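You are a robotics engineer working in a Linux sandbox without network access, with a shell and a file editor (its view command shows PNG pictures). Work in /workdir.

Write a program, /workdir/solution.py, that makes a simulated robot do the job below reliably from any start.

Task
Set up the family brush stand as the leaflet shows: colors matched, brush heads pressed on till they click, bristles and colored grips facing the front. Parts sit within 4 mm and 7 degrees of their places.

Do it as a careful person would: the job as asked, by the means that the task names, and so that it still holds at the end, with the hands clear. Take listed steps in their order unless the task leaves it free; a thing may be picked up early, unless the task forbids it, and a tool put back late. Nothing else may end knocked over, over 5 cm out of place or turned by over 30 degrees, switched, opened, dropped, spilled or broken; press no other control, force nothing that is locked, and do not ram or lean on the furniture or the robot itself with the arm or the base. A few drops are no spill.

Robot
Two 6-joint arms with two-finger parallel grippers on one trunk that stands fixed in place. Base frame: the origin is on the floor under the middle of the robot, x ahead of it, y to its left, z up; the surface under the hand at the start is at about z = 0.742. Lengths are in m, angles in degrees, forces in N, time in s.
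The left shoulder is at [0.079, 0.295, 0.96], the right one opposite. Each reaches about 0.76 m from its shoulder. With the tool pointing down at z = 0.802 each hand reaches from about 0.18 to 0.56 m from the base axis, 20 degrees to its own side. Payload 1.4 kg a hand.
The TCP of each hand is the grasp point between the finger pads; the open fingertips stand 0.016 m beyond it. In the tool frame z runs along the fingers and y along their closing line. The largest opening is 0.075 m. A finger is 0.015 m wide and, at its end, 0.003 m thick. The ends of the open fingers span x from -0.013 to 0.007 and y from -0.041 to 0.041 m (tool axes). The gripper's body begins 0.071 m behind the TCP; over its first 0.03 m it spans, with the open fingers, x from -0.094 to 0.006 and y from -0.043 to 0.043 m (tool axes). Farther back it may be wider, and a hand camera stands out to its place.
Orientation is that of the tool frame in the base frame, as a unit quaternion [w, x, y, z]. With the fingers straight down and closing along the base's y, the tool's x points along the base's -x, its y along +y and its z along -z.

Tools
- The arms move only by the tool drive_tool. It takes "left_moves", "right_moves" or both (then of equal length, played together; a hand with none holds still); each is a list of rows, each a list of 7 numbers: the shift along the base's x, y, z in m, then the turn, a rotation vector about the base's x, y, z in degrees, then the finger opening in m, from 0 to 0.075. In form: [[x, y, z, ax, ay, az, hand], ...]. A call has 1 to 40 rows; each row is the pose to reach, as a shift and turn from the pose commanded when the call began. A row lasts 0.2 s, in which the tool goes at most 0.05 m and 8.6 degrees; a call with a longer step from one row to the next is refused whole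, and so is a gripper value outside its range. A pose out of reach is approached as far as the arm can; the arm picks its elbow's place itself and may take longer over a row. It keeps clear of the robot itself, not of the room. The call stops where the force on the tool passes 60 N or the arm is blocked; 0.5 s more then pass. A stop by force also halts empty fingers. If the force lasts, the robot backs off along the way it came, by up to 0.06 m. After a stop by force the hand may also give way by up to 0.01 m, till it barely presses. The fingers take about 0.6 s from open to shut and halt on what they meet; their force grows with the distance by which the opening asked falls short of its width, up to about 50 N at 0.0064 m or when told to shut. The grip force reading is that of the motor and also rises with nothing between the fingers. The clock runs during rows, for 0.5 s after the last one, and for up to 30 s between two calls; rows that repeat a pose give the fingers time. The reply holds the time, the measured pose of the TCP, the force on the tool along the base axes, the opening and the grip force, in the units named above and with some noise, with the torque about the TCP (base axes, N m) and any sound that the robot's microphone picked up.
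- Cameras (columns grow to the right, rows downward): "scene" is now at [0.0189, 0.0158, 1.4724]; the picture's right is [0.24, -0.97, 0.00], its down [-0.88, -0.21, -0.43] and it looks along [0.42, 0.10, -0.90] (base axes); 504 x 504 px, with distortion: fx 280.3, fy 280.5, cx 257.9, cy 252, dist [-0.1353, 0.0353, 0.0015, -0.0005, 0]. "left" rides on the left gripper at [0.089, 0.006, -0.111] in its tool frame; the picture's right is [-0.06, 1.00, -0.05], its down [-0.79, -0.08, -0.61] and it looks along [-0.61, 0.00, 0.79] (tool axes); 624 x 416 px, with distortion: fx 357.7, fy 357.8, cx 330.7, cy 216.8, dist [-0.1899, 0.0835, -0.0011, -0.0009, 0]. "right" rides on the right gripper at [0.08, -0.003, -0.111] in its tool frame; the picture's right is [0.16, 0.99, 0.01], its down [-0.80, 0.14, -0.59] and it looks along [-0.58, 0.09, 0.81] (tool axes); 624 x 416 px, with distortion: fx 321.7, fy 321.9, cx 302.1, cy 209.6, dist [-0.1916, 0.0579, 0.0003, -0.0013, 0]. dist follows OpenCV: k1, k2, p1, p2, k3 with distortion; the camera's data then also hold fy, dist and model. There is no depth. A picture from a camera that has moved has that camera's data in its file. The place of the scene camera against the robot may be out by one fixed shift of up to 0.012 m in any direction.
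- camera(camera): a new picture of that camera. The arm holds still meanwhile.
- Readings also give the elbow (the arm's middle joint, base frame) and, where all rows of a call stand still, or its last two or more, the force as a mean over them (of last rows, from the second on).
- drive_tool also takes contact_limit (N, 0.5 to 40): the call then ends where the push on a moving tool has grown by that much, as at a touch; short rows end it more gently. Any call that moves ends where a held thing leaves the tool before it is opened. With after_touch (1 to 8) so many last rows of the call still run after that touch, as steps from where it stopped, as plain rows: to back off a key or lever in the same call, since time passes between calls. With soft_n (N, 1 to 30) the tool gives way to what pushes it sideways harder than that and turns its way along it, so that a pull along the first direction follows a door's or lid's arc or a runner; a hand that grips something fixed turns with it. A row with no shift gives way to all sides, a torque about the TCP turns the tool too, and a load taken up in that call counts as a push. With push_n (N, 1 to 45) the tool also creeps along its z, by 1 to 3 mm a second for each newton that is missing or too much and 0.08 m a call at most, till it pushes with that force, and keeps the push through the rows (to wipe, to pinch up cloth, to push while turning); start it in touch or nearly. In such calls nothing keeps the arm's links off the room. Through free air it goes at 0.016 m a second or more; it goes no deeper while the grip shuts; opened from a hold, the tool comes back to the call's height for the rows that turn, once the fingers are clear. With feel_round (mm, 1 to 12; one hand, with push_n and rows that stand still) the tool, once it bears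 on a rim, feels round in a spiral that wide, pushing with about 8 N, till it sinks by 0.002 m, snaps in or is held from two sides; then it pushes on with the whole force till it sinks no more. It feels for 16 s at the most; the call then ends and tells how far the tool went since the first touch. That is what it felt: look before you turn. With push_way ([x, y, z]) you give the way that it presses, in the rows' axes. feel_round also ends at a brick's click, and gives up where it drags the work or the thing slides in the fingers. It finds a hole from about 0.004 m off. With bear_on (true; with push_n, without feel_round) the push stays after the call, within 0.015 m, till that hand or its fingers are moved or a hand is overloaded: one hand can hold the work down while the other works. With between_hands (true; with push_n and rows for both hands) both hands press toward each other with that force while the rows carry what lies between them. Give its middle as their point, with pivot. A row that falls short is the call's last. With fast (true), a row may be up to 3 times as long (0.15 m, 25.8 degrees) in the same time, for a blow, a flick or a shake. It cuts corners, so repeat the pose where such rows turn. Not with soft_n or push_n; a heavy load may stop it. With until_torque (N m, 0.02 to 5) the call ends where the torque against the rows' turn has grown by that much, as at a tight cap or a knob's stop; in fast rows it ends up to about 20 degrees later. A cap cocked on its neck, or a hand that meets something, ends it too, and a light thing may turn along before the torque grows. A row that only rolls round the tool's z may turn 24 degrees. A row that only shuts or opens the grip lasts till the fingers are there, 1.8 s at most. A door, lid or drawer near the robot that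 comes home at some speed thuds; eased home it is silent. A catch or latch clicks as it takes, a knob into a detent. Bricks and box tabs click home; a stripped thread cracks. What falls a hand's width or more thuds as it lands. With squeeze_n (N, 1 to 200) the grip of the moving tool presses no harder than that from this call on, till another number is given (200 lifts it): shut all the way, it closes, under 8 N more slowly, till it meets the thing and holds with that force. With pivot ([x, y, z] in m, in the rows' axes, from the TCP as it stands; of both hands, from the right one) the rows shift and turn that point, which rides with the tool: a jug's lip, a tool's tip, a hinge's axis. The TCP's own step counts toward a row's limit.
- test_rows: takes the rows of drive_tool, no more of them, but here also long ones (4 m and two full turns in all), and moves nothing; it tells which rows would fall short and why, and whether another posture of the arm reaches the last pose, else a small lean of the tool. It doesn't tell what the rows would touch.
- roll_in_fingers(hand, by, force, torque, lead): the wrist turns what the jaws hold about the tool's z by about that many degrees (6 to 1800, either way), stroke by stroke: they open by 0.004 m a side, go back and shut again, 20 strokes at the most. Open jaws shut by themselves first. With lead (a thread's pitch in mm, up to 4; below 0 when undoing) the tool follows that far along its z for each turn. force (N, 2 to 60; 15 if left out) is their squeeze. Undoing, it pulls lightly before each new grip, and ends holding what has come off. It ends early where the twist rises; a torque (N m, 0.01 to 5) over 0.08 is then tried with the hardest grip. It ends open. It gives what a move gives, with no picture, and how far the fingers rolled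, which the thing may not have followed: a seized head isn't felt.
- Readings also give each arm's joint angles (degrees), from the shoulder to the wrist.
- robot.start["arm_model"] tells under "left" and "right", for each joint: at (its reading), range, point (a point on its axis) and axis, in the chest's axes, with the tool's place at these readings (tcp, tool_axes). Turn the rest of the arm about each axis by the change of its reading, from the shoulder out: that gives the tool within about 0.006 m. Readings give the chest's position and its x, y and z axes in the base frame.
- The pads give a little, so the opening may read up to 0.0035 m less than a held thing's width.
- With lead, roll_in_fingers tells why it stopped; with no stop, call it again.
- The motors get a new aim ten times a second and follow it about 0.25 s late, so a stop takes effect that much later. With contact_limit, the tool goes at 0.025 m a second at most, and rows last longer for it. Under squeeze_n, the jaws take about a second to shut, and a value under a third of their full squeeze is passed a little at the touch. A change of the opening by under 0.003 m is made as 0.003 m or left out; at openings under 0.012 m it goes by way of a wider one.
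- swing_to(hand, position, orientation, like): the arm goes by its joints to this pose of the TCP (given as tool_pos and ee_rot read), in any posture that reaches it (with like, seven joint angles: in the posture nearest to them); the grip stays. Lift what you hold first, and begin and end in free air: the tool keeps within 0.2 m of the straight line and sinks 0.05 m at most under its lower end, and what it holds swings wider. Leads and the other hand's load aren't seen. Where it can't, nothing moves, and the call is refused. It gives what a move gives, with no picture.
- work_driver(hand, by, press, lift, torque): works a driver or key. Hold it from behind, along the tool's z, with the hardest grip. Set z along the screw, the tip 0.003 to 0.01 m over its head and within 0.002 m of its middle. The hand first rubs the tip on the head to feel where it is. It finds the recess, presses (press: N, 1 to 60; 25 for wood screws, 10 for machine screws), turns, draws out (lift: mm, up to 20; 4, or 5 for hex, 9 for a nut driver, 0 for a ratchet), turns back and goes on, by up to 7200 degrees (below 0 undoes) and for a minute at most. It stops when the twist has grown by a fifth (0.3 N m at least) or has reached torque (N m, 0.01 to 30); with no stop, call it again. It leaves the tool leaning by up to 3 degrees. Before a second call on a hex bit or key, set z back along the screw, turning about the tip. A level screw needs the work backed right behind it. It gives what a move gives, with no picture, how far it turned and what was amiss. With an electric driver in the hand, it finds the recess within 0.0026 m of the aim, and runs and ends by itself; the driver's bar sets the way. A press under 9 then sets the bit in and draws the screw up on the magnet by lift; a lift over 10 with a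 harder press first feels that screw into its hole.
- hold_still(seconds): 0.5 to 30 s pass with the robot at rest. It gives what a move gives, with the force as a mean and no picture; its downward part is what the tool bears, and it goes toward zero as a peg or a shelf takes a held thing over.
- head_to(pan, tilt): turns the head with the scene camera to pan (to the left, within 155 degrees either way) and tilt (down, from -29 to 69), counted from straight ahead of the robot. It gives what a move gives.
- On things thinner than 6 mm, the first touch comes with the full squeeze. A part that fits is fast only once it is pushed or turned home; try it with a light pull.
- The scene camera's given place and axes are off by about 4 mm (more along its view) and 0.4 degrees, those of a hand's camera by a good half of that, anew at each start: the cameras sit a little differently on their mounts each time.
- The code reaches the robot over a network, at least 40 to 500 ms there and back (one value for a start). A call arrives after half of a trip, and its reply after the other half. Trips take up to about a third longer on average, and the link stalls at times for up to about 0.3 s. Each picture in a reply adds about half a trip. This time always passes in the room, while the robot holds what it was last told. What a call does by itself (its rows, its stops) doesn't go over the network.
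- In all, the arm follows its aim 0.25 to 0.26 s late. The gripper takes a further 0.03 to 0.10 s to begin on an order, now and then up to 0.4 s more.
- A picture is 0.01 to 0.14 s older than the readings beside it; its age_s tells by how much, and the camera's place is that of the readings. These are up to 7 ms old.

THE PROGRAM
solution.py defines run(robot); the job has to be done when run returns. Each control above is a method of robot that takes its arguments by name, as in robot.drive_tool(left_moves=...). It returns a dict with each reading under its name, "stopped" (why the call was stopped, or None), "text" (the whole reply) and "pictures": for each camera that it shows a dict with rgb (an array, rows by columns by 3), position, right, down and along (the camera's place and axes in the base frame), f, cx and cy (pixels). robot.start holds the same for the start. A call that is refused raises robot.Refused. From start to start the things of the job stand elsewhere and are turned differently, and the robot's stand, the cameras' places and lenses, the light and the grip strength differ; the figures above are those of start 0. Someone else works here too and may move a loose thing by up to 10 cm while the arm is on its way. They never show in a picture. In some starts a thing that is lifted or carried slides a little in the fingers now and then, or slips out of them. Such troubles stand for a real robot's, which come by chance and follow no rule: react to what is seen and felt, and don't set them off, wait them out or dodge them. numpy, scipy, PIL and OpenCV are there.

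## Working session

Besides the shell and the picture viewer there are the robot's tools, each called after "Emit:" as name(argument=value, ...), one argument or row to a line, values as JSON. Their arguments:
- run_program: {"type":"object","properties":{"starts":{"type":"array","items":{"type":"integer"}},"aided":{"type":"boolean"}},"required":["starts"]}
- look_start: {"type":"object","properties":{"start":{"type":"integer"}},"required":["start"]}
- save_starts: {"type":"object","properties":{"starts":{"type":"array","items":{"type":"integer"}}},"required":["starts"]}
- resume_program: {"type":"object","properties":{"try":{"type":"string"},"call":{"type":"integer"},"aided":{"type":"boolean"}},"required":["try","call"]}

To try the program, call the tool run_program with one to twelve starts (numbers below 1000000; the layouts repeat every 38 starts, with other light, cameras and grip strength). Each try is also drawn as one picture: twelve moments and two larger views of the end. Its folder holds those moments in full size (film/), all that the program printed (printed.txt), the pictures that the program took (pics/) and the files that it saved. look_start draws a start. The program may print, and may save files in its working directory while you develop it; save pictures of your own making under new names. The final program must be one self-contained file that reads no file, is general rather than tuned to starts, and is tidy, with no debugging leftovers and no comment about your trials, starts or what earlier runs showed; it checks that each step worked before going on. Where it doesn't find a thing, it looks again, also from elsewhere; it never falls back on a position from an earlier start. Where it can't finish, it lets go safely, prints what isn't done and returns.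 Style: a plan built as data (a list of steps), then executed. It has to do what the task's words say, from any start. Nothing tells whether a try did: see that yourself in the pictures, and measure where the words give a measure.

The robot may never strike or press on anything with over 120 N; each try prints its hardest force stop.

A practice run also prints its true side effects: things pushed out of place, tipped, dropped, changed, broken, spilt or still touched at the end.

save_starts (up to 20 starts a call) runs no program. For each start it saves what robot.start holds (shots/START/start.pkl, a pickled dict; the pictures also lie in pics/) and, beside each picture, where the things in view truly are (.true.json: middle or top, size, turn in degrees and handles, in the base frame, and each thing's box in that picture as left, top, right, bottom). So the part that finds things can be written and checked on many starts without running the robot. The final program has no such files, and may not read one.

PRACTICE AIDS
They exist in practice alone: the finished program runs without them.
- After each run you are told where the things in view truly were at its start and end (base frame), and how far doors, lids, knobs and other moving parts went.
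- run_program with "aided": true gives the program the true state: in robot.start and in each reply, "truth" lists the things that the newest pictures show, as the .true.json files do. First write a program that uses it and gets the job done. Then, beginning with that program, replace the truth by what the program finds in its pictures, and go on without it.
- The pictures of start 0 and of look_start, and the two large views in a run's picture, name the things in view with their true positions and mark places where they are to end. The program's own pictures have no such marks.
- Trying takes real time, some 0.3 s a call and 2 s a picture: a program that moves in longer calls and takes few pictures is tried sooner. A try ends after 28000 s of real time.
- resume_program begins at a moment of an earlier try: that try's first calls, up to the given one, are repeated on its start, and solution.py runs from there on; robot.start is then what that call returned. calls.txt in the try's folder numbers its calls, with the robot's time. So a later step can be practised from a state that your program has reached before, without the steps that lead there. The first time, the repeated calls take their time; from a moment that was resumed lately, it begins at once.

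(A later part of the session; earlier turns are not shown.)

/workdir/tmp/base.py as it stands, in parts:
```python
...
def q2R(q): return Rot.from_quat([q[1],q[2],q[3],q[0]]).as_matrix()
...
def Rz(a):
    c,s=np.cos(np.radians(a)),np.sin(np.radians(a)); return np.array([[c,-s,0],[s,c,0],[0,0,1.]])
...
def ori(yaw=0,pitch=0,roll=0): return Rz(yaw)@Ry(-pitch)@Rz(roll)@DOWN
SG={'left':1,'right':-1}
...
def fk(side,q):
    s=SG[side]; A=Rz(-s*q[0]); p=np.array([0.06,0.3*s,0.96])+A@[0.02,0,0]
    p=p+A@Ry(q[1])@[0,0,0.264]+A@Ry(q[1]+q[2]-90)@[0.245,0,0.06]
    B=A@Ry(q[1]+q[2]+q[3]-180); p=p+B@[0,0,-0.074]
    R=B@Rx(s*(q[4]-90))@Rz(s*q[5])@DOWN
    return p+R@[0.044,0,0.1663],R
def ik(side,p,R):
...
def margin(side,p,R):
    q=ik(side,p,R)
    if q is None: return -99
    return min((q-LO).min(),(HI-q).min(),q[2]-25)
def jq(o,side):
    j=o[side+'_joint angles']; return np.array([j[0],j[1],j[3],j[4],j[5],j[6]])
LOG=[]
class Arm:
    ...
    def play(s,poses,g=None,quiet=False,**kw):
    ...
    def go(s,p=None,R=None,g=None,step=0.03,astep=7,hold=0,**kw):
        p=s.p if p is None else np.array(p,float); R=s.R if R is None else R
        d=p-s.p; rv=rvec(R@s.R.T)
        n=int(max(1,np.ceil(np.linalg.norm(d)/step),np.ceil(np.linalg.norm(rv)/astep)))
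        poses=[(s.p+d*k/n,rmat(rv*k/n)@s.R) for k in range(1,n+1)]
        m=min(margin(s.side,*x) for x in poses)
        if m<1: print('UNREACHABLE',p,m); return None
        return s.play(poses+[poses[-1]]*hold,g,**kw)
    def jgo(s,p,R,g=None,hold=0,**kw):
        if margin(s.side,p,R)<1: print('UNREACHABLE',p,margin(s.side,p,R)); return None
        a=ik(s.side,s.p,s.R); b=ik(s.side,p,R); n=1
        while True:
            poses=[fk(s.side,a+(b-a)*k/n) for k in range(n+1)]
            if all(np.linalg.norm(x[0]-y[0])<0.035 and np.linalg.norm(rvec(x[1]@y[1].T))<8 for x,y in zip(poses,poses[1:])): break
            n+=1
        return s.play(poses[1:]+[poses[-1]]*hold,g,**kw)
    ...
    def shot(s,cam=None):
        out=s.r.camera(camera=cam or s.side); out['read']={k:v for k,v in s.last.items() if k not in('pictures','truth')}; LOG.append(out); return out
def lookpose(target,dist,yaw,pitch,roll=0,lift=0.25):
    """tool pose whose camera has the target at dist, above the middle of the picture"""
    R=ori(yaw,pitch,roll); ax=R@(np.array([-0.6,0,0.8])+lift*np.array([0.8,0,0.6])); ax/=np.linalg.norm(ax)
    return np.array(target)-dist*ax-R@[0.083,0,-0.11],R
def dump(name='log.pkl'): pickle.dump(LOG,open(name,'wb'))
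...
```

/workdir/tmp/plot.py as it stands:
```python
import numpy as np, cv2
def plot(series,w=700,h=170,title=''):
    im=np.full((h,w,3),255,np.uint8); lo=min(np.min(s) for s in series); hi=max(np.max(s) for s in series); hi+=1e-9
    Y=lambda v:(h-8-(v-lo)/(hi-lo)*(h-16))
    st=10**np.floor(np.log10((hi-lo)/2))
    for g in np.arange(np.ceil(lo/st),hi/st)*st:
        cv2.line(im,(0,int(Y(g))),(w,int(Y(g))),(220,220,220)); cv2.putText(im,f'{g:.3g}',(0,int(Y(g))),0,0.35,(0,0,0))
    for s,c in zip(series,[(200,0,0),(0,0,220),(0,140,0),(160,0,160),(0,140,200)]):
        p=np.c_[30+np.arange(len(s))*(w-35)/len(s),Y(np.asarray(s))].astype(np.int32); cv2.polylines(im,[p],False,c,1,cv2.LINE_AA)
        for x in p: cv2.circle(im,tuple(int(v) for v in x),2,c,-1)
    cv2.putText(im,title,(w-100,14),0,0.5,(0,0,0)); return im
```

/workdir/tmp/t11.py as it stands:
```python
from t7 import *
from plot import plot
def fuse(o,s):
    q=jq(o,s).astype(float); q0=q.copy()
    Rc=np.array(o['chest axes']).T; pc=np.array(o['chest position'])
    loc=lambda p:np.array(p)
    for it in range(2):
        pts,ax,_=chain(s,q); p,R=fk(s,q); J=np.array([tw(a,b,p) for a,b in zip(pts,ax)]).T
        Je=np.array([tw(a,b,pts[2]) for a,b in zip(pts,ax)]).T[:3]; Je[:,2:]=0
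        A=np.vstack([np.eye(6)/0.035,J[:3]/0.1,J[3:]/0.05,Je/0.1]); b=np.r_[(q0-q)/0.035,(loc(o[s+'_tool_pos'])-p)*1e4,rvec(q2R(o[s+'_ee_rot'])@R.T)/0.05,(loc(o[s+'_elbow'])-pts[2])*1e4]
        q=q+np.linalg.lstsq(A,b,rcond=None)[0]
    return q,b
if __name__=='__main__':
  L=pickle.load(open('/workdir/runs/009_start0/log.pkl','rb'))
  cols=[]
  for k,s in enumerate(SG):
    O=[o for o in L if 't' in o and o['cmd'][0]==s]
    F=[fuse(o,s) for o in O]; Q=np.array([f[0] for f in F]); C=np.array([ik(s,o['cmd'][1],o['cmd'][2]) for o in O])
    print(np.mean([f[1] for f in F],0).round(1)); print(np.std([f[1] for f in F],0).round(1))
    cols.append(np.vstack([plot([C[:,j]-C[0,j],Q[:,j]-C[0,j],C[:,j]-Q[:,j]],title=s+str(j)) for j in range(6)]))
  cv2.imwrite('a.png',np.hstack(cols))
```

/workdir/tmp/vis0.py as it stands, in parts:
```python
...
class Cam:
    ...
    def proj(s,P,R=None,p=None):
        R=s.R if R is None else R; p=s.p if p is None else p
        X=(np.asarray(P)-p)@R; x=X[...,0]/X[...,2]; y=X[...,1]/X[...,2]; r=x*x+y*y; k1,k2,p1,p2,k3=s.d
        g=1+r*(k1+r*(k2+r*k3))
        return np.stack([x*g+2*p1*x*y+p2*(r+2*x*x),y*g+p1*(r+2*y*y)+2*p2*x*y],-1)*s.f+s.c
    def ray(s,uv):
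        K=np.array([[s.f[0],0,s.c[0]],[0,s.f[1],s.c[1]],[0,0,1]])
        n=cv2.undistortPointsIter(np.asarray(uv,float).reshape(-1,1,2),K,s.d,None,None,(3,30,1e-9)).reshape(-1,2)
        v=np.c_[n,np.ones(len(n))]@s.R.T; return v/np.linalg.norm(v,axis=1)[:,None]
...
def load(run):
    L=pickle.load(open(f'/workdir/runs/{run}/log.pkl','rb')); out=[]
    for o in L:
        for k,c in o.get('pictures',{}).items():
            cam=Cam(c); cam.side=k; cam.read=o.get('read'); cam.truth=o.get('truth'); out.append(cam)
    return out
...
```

View /workdir/tmp/a.png

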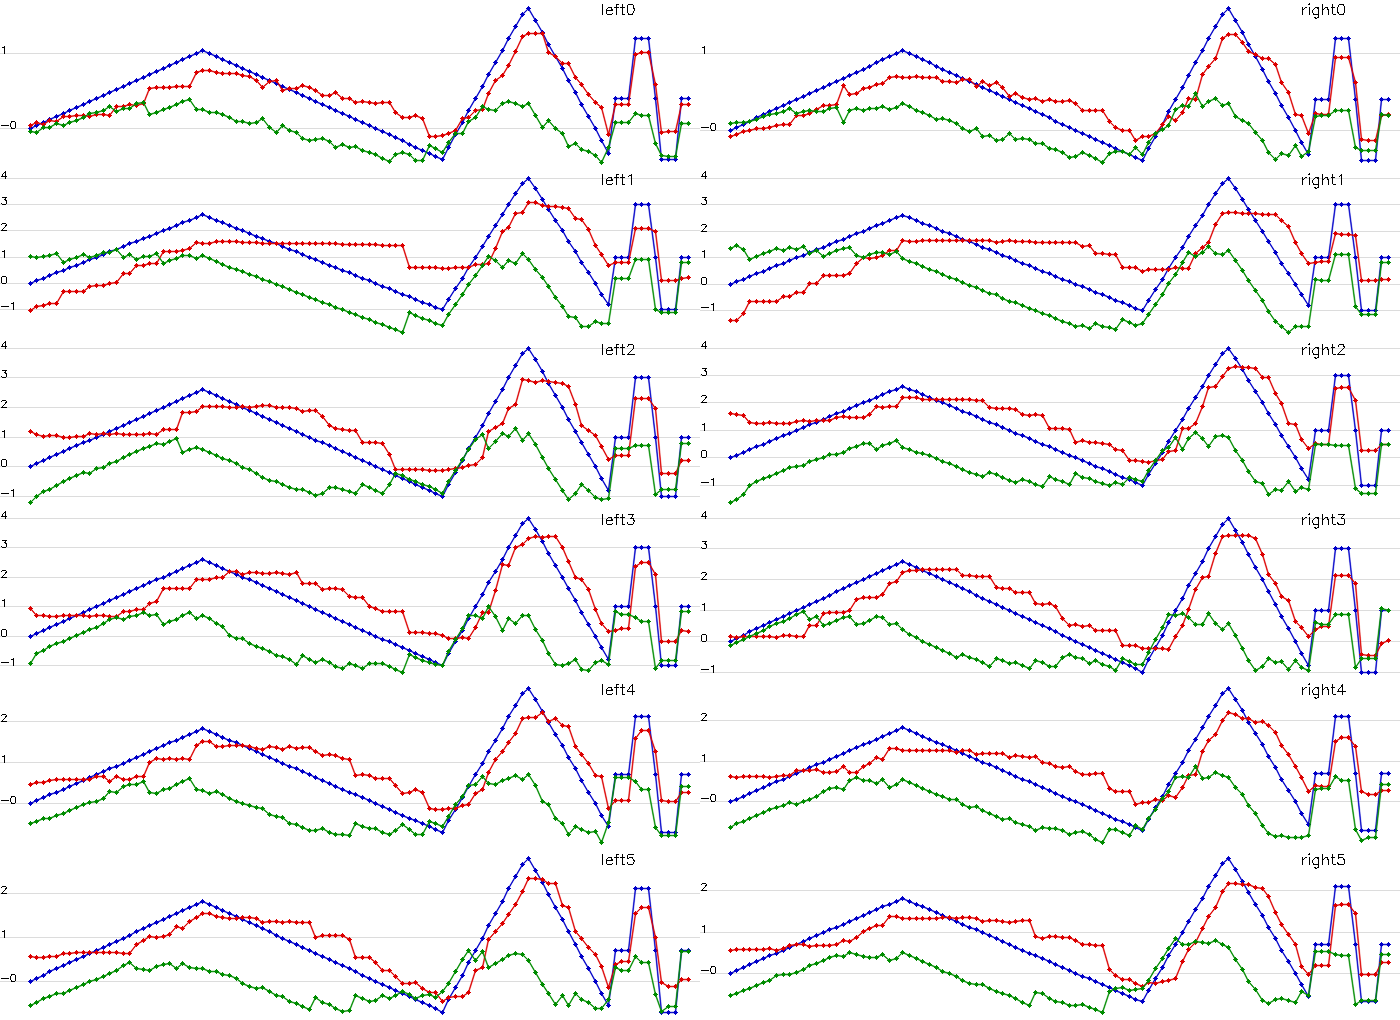

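```bash
cd /workdir; cat > tmp/e3.py <<'E'
import sys
def run(robot):
    sys.stdout=open('out.txt','w')
    A={s:Arm(robot,s) for s in SG}; L,Rr=A['left'],A['right']
    for s in SG:
        A[s].go(A[s].p+[0,0,max(0,0.99-A[s].p[2])],ori(0,10))
        A[s].jgo([0.3,0.42*SG[s],1.02],ori(20*SG[s],25))
    rng=np.random.default_rng(0)
    for s,p,R in (('left',[0.5,0.12,0.96],ori(-30,40)),):
        a=A[s]; a.jgo(p,R,hold=3); b=np.array([0.4,1.4,1,1,0.7,0.7])
        for j in range(5):
            for t in np.arange(0.9,2.9,0.07):
                for sg in (1,-1):
                    q=jq(a.last,s)+[0,-0.3,0,0,0,0]; d=np.zeros(6); d[j]=sg*t*b[j]
                    a.play([fk(s,q),fk(s,q),fk(s,q+d),fk(s,q)],quiet=True); LOG[-1]['t']=(j,sg,t*b[j],q)
    dump(); sys.stdout.flush()
E
cat tmp/base.py tmp/e3.py > solution.py
```

```text
(no output)
```

Emit:
run_program(
  starts=[0],
  aided=true,
)

```text
start 0: the program ran to its end; ended at 491 s after 295 calls; force stops 0; side effects: none; picture: runs/010_start0/film.png
truly, at the start (base frame, m): family brush stand middle [0.48, 0.104, 0.763], turned -88.0 degrees; pink toothbrush handle middle [0.41, 0.433, 0.83], turned 68.0 degrees; pink ring middle [0.416, -0.157, 0.75], turned 30.0 degrees; blue toothbrush handle middle [0.417, 0.373, 0.83], turned 4.0 degrees; blue ring middle [0.455, -0.221, 0.75], turned 125.0 degrees; green toothbrush handle middle [0.423, 0.314, 0.83], turned 24.0 degrees; green ring middle [0.41, -0.222, 0.75], turned -144.0 degrees; floss box middle [0.35, 0.494, 0.765], turned -61.0 degrees; gray drip saucer middle [0.332, -0.185, 0.753], turned -151.0 degrees; yellow rinsing cup middle [0.312, 0.346, 0.786], turned 98.0 degrees; brush head middle [0.478, -0.116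, 0.783], turned -92.0 degrees; brush head middle [0.476, -0.174, 0.783], turned -89.0 degrees; brush head middle [0.469, -0.257, 0.783], turned -103.0 degrees; handle tray middle [0.352, 0.366, 0.75], turned -84.0 degrees; brush head tray middle [0.399, -0.187, 0.754], turned -98.0 degrees; toothbrush leaflet middle [0.739, 0.13, 0.874], turned -80.0 degrees
truly, at the end (base frame, m): family brush stand middle [0.48, 0.104, 0.763], turned -88.0 degrees; pink toothbrush handle middle [0.41, 0.433, 0.83], turned 68.0 degrees; pink ring middle [0.416, -0.157, 0.75], turned 30.0 degrees; blue toothbrush handle middle [0.417, 0.373, 0.83], turned 4.0 degrees; blue ring middle [0.455, -0.221, 0.75], turned 125.0 degrees; green toothbrush handle middle [0.423, 0.314, 0.83], turned 24.0 degrees; green ring middle [0.41, -0.222, 0.75], turned -144.0 degrees; floss box middle [0.35, 0.494, 0.765], turned -61.0 degrees; gray drip saucer middle [0.332, -0.185, 0.753], turned -151.0 degrees; yellow rinsing cup middle [0.312, 0.346, 0.786], turned 98.0 degrees; brush head middle [0.478, -0.116, 0.783], turned -92.0 degrees; brush head middle [0.476, -0.174, 0.783], turned -89.0 degrees; brush head middle [0.469, -0.257, 0.783], turned -103.0 degrees; toothbrush leaflet middle [0.739, 0.13, 0.874], turned -80.0 degrees; handle tray middle [0.352, 0.366, 0.75], turned -84.0 degrees; brush head tray middle [0.399, -0.187, 0.754], turned -98.0 degrees
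```

```bash
cd /workdir/tmp; cat > t12.py <<'E'
from t11 import *
import glob
L=pickle.load(open(sorted(glob.glob('/workdir/runs/*/log.pkl'))[-1],'rb')); s='left'
Q=np.array([fuse(o,s)[0] for o in L]); ims=[]
for j in range(5):
    S=[]
    for sg in (1,-1):
        i=[k for k,o in enumerate(L) if 't' in o and o['t'][:2]==(j,sg)]
        S.append([Q[k,j]-Q[k-1,j] for k in i]); oth=[np.abs(np.delete(Q[k]-Q[k-1],j)).max() for k in i]
    ims.append(plot(S+[oth],900,190,title=f"{j} {L[i[0]]['t'][2]:.2f}-{L[i[-1]]['t'][2]:.2f}"))
cv2.imwrite('a.png',np.vstack(ims))
E
python3 t12.py
```

```text
(no output)
```

View /workdir/tmp/a.png

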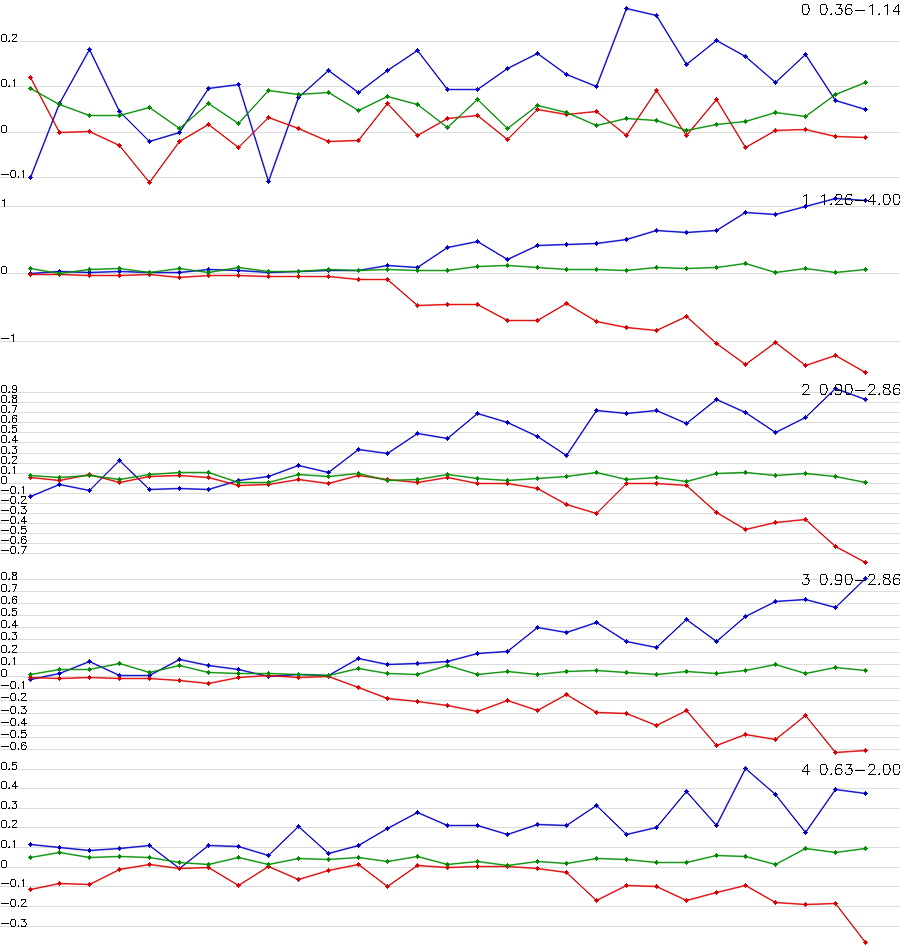

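```bash
cd /workdir; cat > tmp/e4.py <<'E'
import sys
def run(robot):
    sys.stdout=open('out.txt','w')
    A={s:Arm(robot,s) for s in SG}
    TT=robot.start['truth']; rng=np.random.default_rng(1)
    obs=[(np.array(t['centre'][:2]),max(t['size'][:2])/2,t['foot_top_z'][1]) for t in TT if 'size' in t and 'tray' not in t['name'] and 'leaflet' not in t['name'] and 'stand' not in t['name']]
    st=[t for t in TT if 'stand' in t['name']][0]; z0=st['foot_top_z'][0]
    obs+=[(np.array(st['centre'][:2])+(Rz(st['yaw'])@[k,0,0])[:2],0.06,z0+0.042) for k in(-.1,-.05,0,.05,.1)]
    def safe(p,R):
        for l in ([0,0.04,0.016],[0,-0.04,0.016],[0,0.05,-0.03],[0,-0.05,-0.03],[0.085,0,-0.11],[0.04,0,-0.11],[-0.09,0.05,-0.07],[-0.09,-0.05,-0.07],[0,0.05,-0.07],[0,-0.05,-0.07],[0,0,-0.07],[-0.04,0,-0.2]):
            x=p+R@l
            if x[2]<z0+0.04 or x[0]>st['centre'][0]+0.16 or x[0]<0.12 or (x[0]<0.2 and x[2]<0.9): return False
            for c,r,top in obs:
                if x[2]<top+0.03 and np.linalg.norm(x[:2]-c)<r+0.035: return False
        return True
    for s in SG:
        A[s].go(A[s].p+[0,0,max(0,0.99-A[s].p[2])],ori(0,10))
        A[s].jgo([0.3,0.42*SG[s],1.02],ori(20*SG[s],25))
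    for t in TT:
        n=t['name']
        if 'size' not in t or any(k in n for k in('tray','leaflet','stand')): continue
        c=np.array(t['centre']); s='left' if c[1]>0.1 else 'right'; a=A[s]; k=0
        az=np.degrees(np.arctan2(c[1]-0.3*SG[s],c[0]-0.06)); hd='handle' in n
        for tries in range(3000):
            p,R=lookpose(c+[0,0,0.04*hd*(k%2)],rng.uniform(0.2,0.3) if hd else rng.uniform(0.16,0.24),az+rng.uniform(-100,100),rng.uniform(-10,55),rng.uniform(-10,10),lift=rng.uniform(0.05,0.3))
            if margin(s,p,R)<4: continue
            q0=ik(s,a.p,a.R); q1=ik(s,p,R)
            if not all(safe(*fk(s,q0+(q1-q0)*u)) for u in np.linspace(0.1,1,14)): continue
            a.jgo(p,R,hold=4); a.shot()['of']=t; k+=1
            if k>=(3 if 'ring' in n else 6): break
        a.go(a.p+[0,0,max(0,0.97-a.p[2])],ori(az,35))
    dump(); sys.stdout.flush()
E
cat tmp/base.py tmp/e4.py > solution.py
```

```text
(no output)
```

Emit:
run_program(
  starts=[5],
  aided=true,
)

```text
start 5: the program ran to its end; ended at 210 s after 130 calls; force stops 0; side effects: none; picture: runs/011_start5/film.png
truly, at the start (base frame, m): family brush stand middle [0.409, 0.081, 0.763], turned 128.0 degrees; pink toothbrush handle middle [0.328, 0.445, 0.83], turned -156.0 degrees; pink ring middle [0.47, -0.307, 0.746], turned -94.0 degrees; blue toothbrush handle middle [0.36, 0.329, 0.83], turned -179.0 degrees; blue ring middle [0.383, -0.133, 0.75], turned 139.0 degrees; green toothbrush handle middle [0.344, 0.387, 0.83], turned 79.0 degrees; green ring middle [0.362, -0.202, 0.75], turned -52.0 degrees; floss box middle [0.223, 0.492, 0.765], turned 17.0 degrees; gray drip saucer middle [0.321, -0.172, 0.754], turned -99.0 degrees; yellow rinsing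 cup middle [0.236, 0.34, 0.787], turned 173.0 degrees; brush head middle [0.432, -0.124, 0.787], turned -87.0 degrees; brush head middle [0.425, -0.211, 0.783], turned -68.0 degrees; brush head middle [0.44, -0.257, 0.783], turned -89.0 degrees; brush head tray middle [0.372, -0.186, 0.754], turned -87.0 degrees; handle tray middle [0.281, 0.37, 0.75], turned -75.0 degrees; toothbrush leaflet middle [0.696, 0.148, 0.875], turned -67.0 degrees
truly, at the end (base frame, m): family brush stand middle [0.409, 0.081, 0.763], turned 128.0 degrees; pink toothbrush handle middle [0.328, 0.445, 0.83], turned -156.0 degrees; pink ring middle [0.47, -0.307, 0.746], turned -94.0 degrees; blue toothbrush handle middle [0.36, 0.329, 0.83], turned -179.0 degrees; blue ring middle [0.383, -0.133, 0.75], turned 139.0 degrees; green toothbrush handle middle [0.344, 0.387, 0.83], turned 79.0 degrees; green ring middle [0.362, -0.202, 0.75], turned -52.0 degrees; floss box middle [0.223, 0.492, 0.765], turned 17.0 degrees; gray drip saucer middle [0.321, -0.172, 0.754], turned -99.0 degrees; yellow rinsing cup middle [0.236, 0.34, 0.787], turned 173.0 degrees; brush head middle [0.432, -0.124, 0.787], turned -87.0 degrees; brush head middle [0.425, -0.211, 0.783], turned -68.0 degrees; brush head middle [0.44, -0.257, 0.783], turned -89.0 degrees; handle tray middle [0.281, 0.37, 0.75], turned -75.0 degrees; brush head tray middle [0.372, -0.186, 0.754], turned -87.0 degrees; blue pajama top middle [0.479, 0.648, 0.772], its own corners (two of the hem, then the upper outer ends) [[0.503, 0.66, 0.754], [0.479, 0.666, 0.744], [0.409, 0.728, 0.744], [0.518, 0.552, 0.758]], the middle of its top edge [0.431, 0.623, 0.744], 22% lying open
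```

```bash
cd /workdir/tmp; cat > t13.py <<'E'
from vis1 import *
import sys
L=pickle.load(open('/workdir/runs/011_start5/log.pkl','rb')); ims=[]
for o in L:
    if 'of' in o and any(k in o['of']['name'] for k in sys.argv[1].split(',')):
        cam=Cam(list(o['pictures'].values())[0]); u=cam.proj(np.array(o['of']['centre'])); w,h,S=map(int,sys.argv[2:5])
        im=cv2.getRectSubPix(cam.rgb[...,::-1].copy(),(w,h),(float(round(u[0])),float(round(u[1]))))[::-1,::-1]
        ims.append(cv2.resize(im,None,fx=S,fy=S,interpolation=cv2.INTER_CUBIC))
n=int(sys.argv[5]); print(len(ims)); ims=ims[:int(sys.argv[6])]
while len(ims)%n: ims.append(ims[0]*0)
cv2.imwrite('a.png',np.vstack([np.hstack(ims[k:k+n]) for k in range(0,len(ims),n)]))
E
python3 t13.py head 100 180 3 6 12
```

```text
18
```

View /workdir/tmp/a.png

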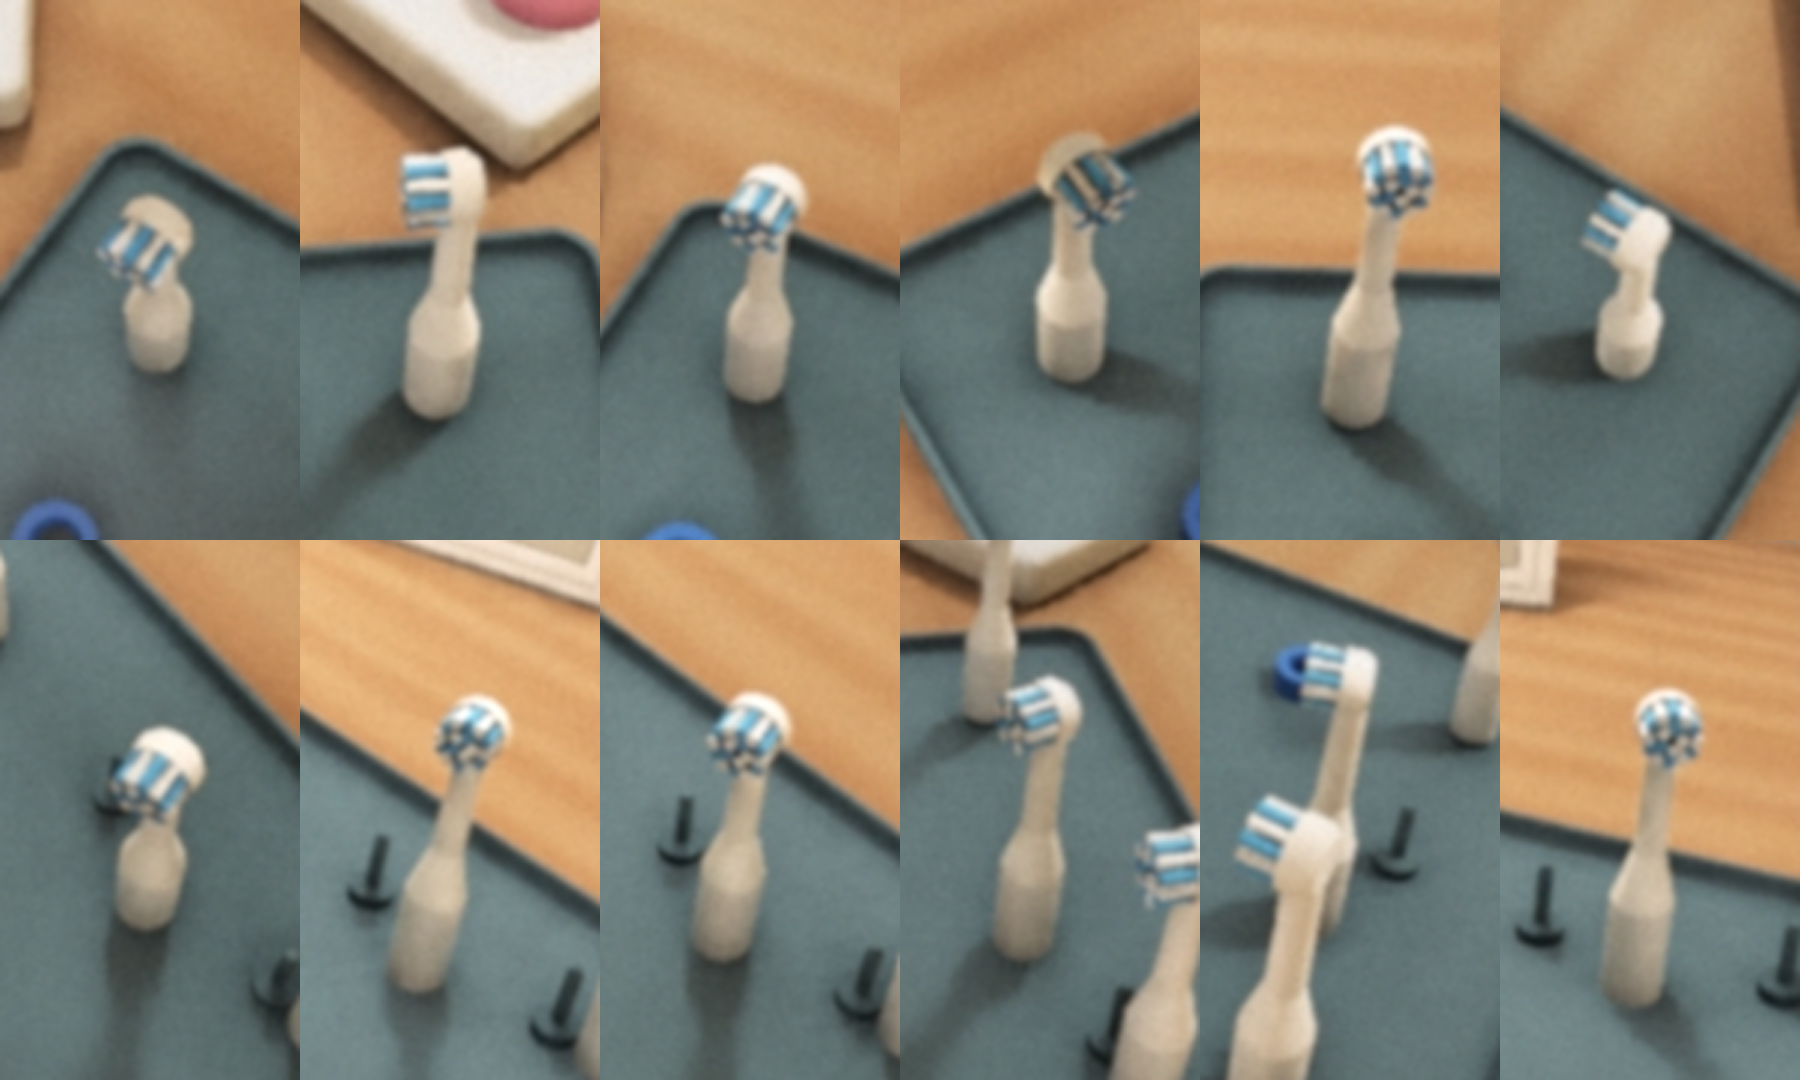

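```bash
cd /workdir/tmp; python3 t13.py handle 130 340 2 7 7; cp a.png b.png; python3 t13.py cup,floss,saucer 150 170 2 6 18; python3 - <<'E'
import cv2,numpy as np
a=cv2.imread('a.png'); b=cv2.imread('b.png'); cv2.imwrite('a.png',np.vstack([b[:,:1800],a]))
E
```

```text
18
12
```

View /workdir/tmp/a.png

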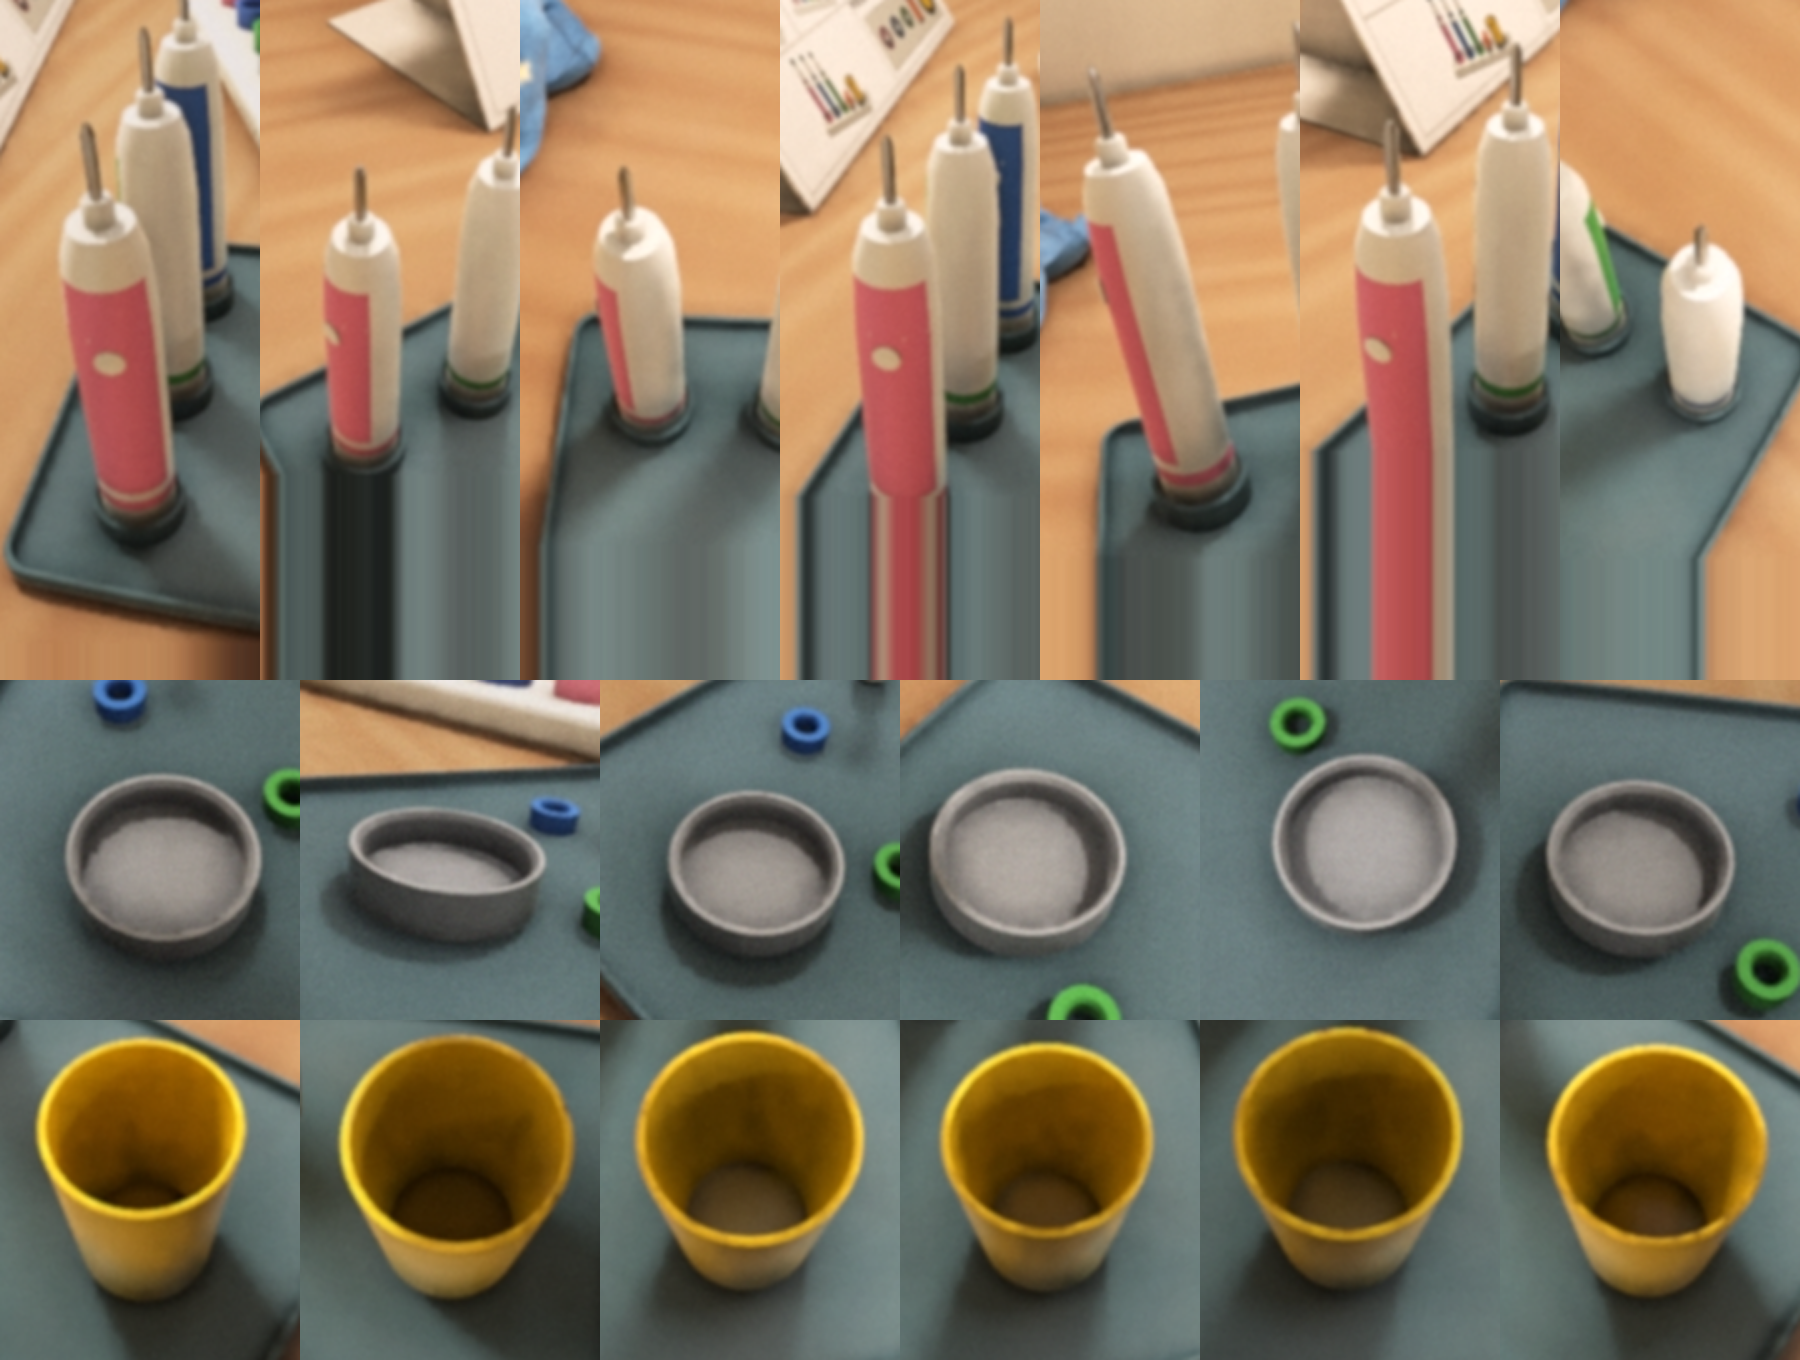

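```bash
cd /workdir/tmp; cat > t14.py <<'E'
from vis1 import *
C=[c for c in load('007_start0') if c.side=='left']
print([c.read['left_finger_gap'] for c in C])
ims=[]
for c in (C[0],C[3],C[6]):
    im=(255*(c.rgb[::-1,::-1,::-1][:260,40:580]/255.)**0.5).astype(np.uint8); im=cv2.resize(im,None,fx=2,fy=2,interpolation=cv2.INTER_CUBIC)
    ims.append(im)
cv2.imwrite('a.png',np.vstack(ims))
E
python3 t14.py
```

```text
[0.0751, 0.0599, 0.0451, 0.03, 0.0181, 0.0059, 0.0]
```

View /workdir/tmp/a.png

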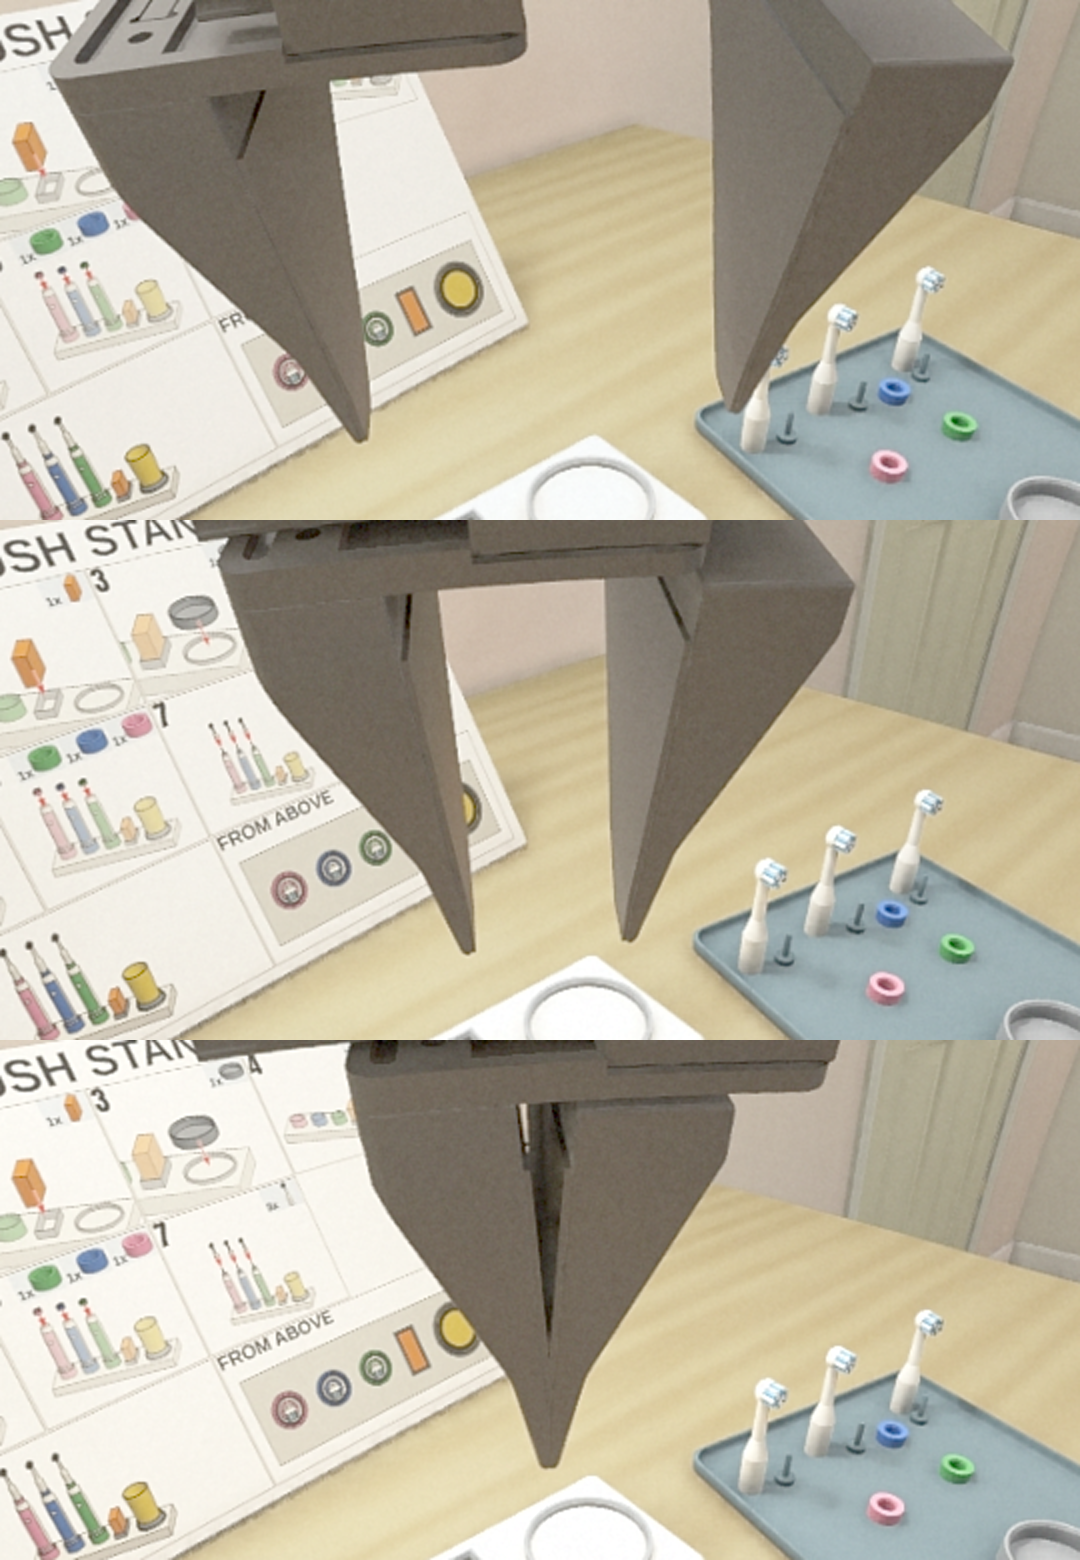

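```bash
cd /workdir/tmp; cat > t15.py <<'E'
from vis1 import *
C=[c for c in load('007_start0') if c.side=='left']; C=[C[0],C[3],C[6]]
def tool(c,o,s):
    p=np.array(o[s+'_tool_pos']); R=q2R(o[s+'_ee_rot']); c.p=(c.p0-p)@R; c.R=R.T@c.R0; c.gap=o[s+'_finger_gap']
for c in C: tool(c,c.read,'left')
V={'A tip':(1,[(362,441),(469,433),(545,428)]),'A knee':(1,[(296,340),(418,346),(512,335)]),'A sh':(1,[(118,195),(272,180),(386,172)]),'A top':(1,[(72,110),(246,102),(366,95)]),'A plate':(1,[(50,68),(221,53),(346,33)]),'A plate end':(1,[(524,50),(700,35),(828,40)]),
'B tip':(-1,[(735,412),(628,421),(553,428)]),'B knee':(-1,[(796,322),(672,332),(584,338)]),'B sh':(-1,[(993,110),(840,116),(726,120)]),'B top':(-1,[(1012,61),(853,63),(734,65)]),'B in':(-1,[(874,65),(705,68),(580,68)]),'B in2':(-1,[(850,110),(690,118),(568,125)])}
px=lambda X,Y:np.array([623-(40+(X+.5)/2-.5),415-((Y+.5)/2-.5)])
for k,(s,U) in V.items():
    r=least_squares(lambda x:np.concatenate([c.proj(x/1000+[0,s*c.gap/2,0])-px(*u) for c,u in zip(C,U)]),[0,0,0.]); print(k,r.x.round(1),np.abs(r.fun).max().round(1))
for s,U in ((1,[(369,420),(362,330),(345,200),(332,82)]),(-1,[(735,412),(718,375),(715,250),(712,100),(710,0)])):
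    for u in U:
        v=C[0].ray(px(*u))[0]; t=(s*C[0].gap/2-C[0].p[1])/v[1]; print(s,((C[0].p+t*v)*1000).round(1))
print(C[0].p)
E
python3 t15.py
```

```text
A tip [ 5.8 -2.8  9.1] 1.0
A knee [  5.4   3.1 -19.9] 4.7
A sh [  8.3  18.1 -57.1] 2.0
A top [  8.3  18.4 -69.3] 6.3
A plate [  4.9  20.3 -74.6] 2.4
A plate end [  5.8 -38.5 -71.1] 3.8
B tip [ 7.4 -4.6  6.8] 0.4
B knee [  8.7  -9.6 -20.8] 0.2
B sh [ 10.  -26.4 -62.3] 0.8
B top [  7.9 -27.  -68.5] 1.3
B in [  8.5  -7.7 -68.9] 2.1
B in2 [  9.2  -6.3 -62.3] 1.5
1 [-11.7  37.6  25.9]
1 [-28.6  37.6  12.2]
1 [-45.2  37.6 -13.7]
1 [-60.4  37.6 -35.2]
-1 [ 15.5 -37.6  -4.9]
-1 [  4.3 -37.6  -2. ]
-1 [-11.4 -37.6 -20.6]
-1 [-27.6 -37.6 -43. ]
-1 [-37.2 -37.5 -57.8]
[ 0.0892  0.0037 -0.1112]
```

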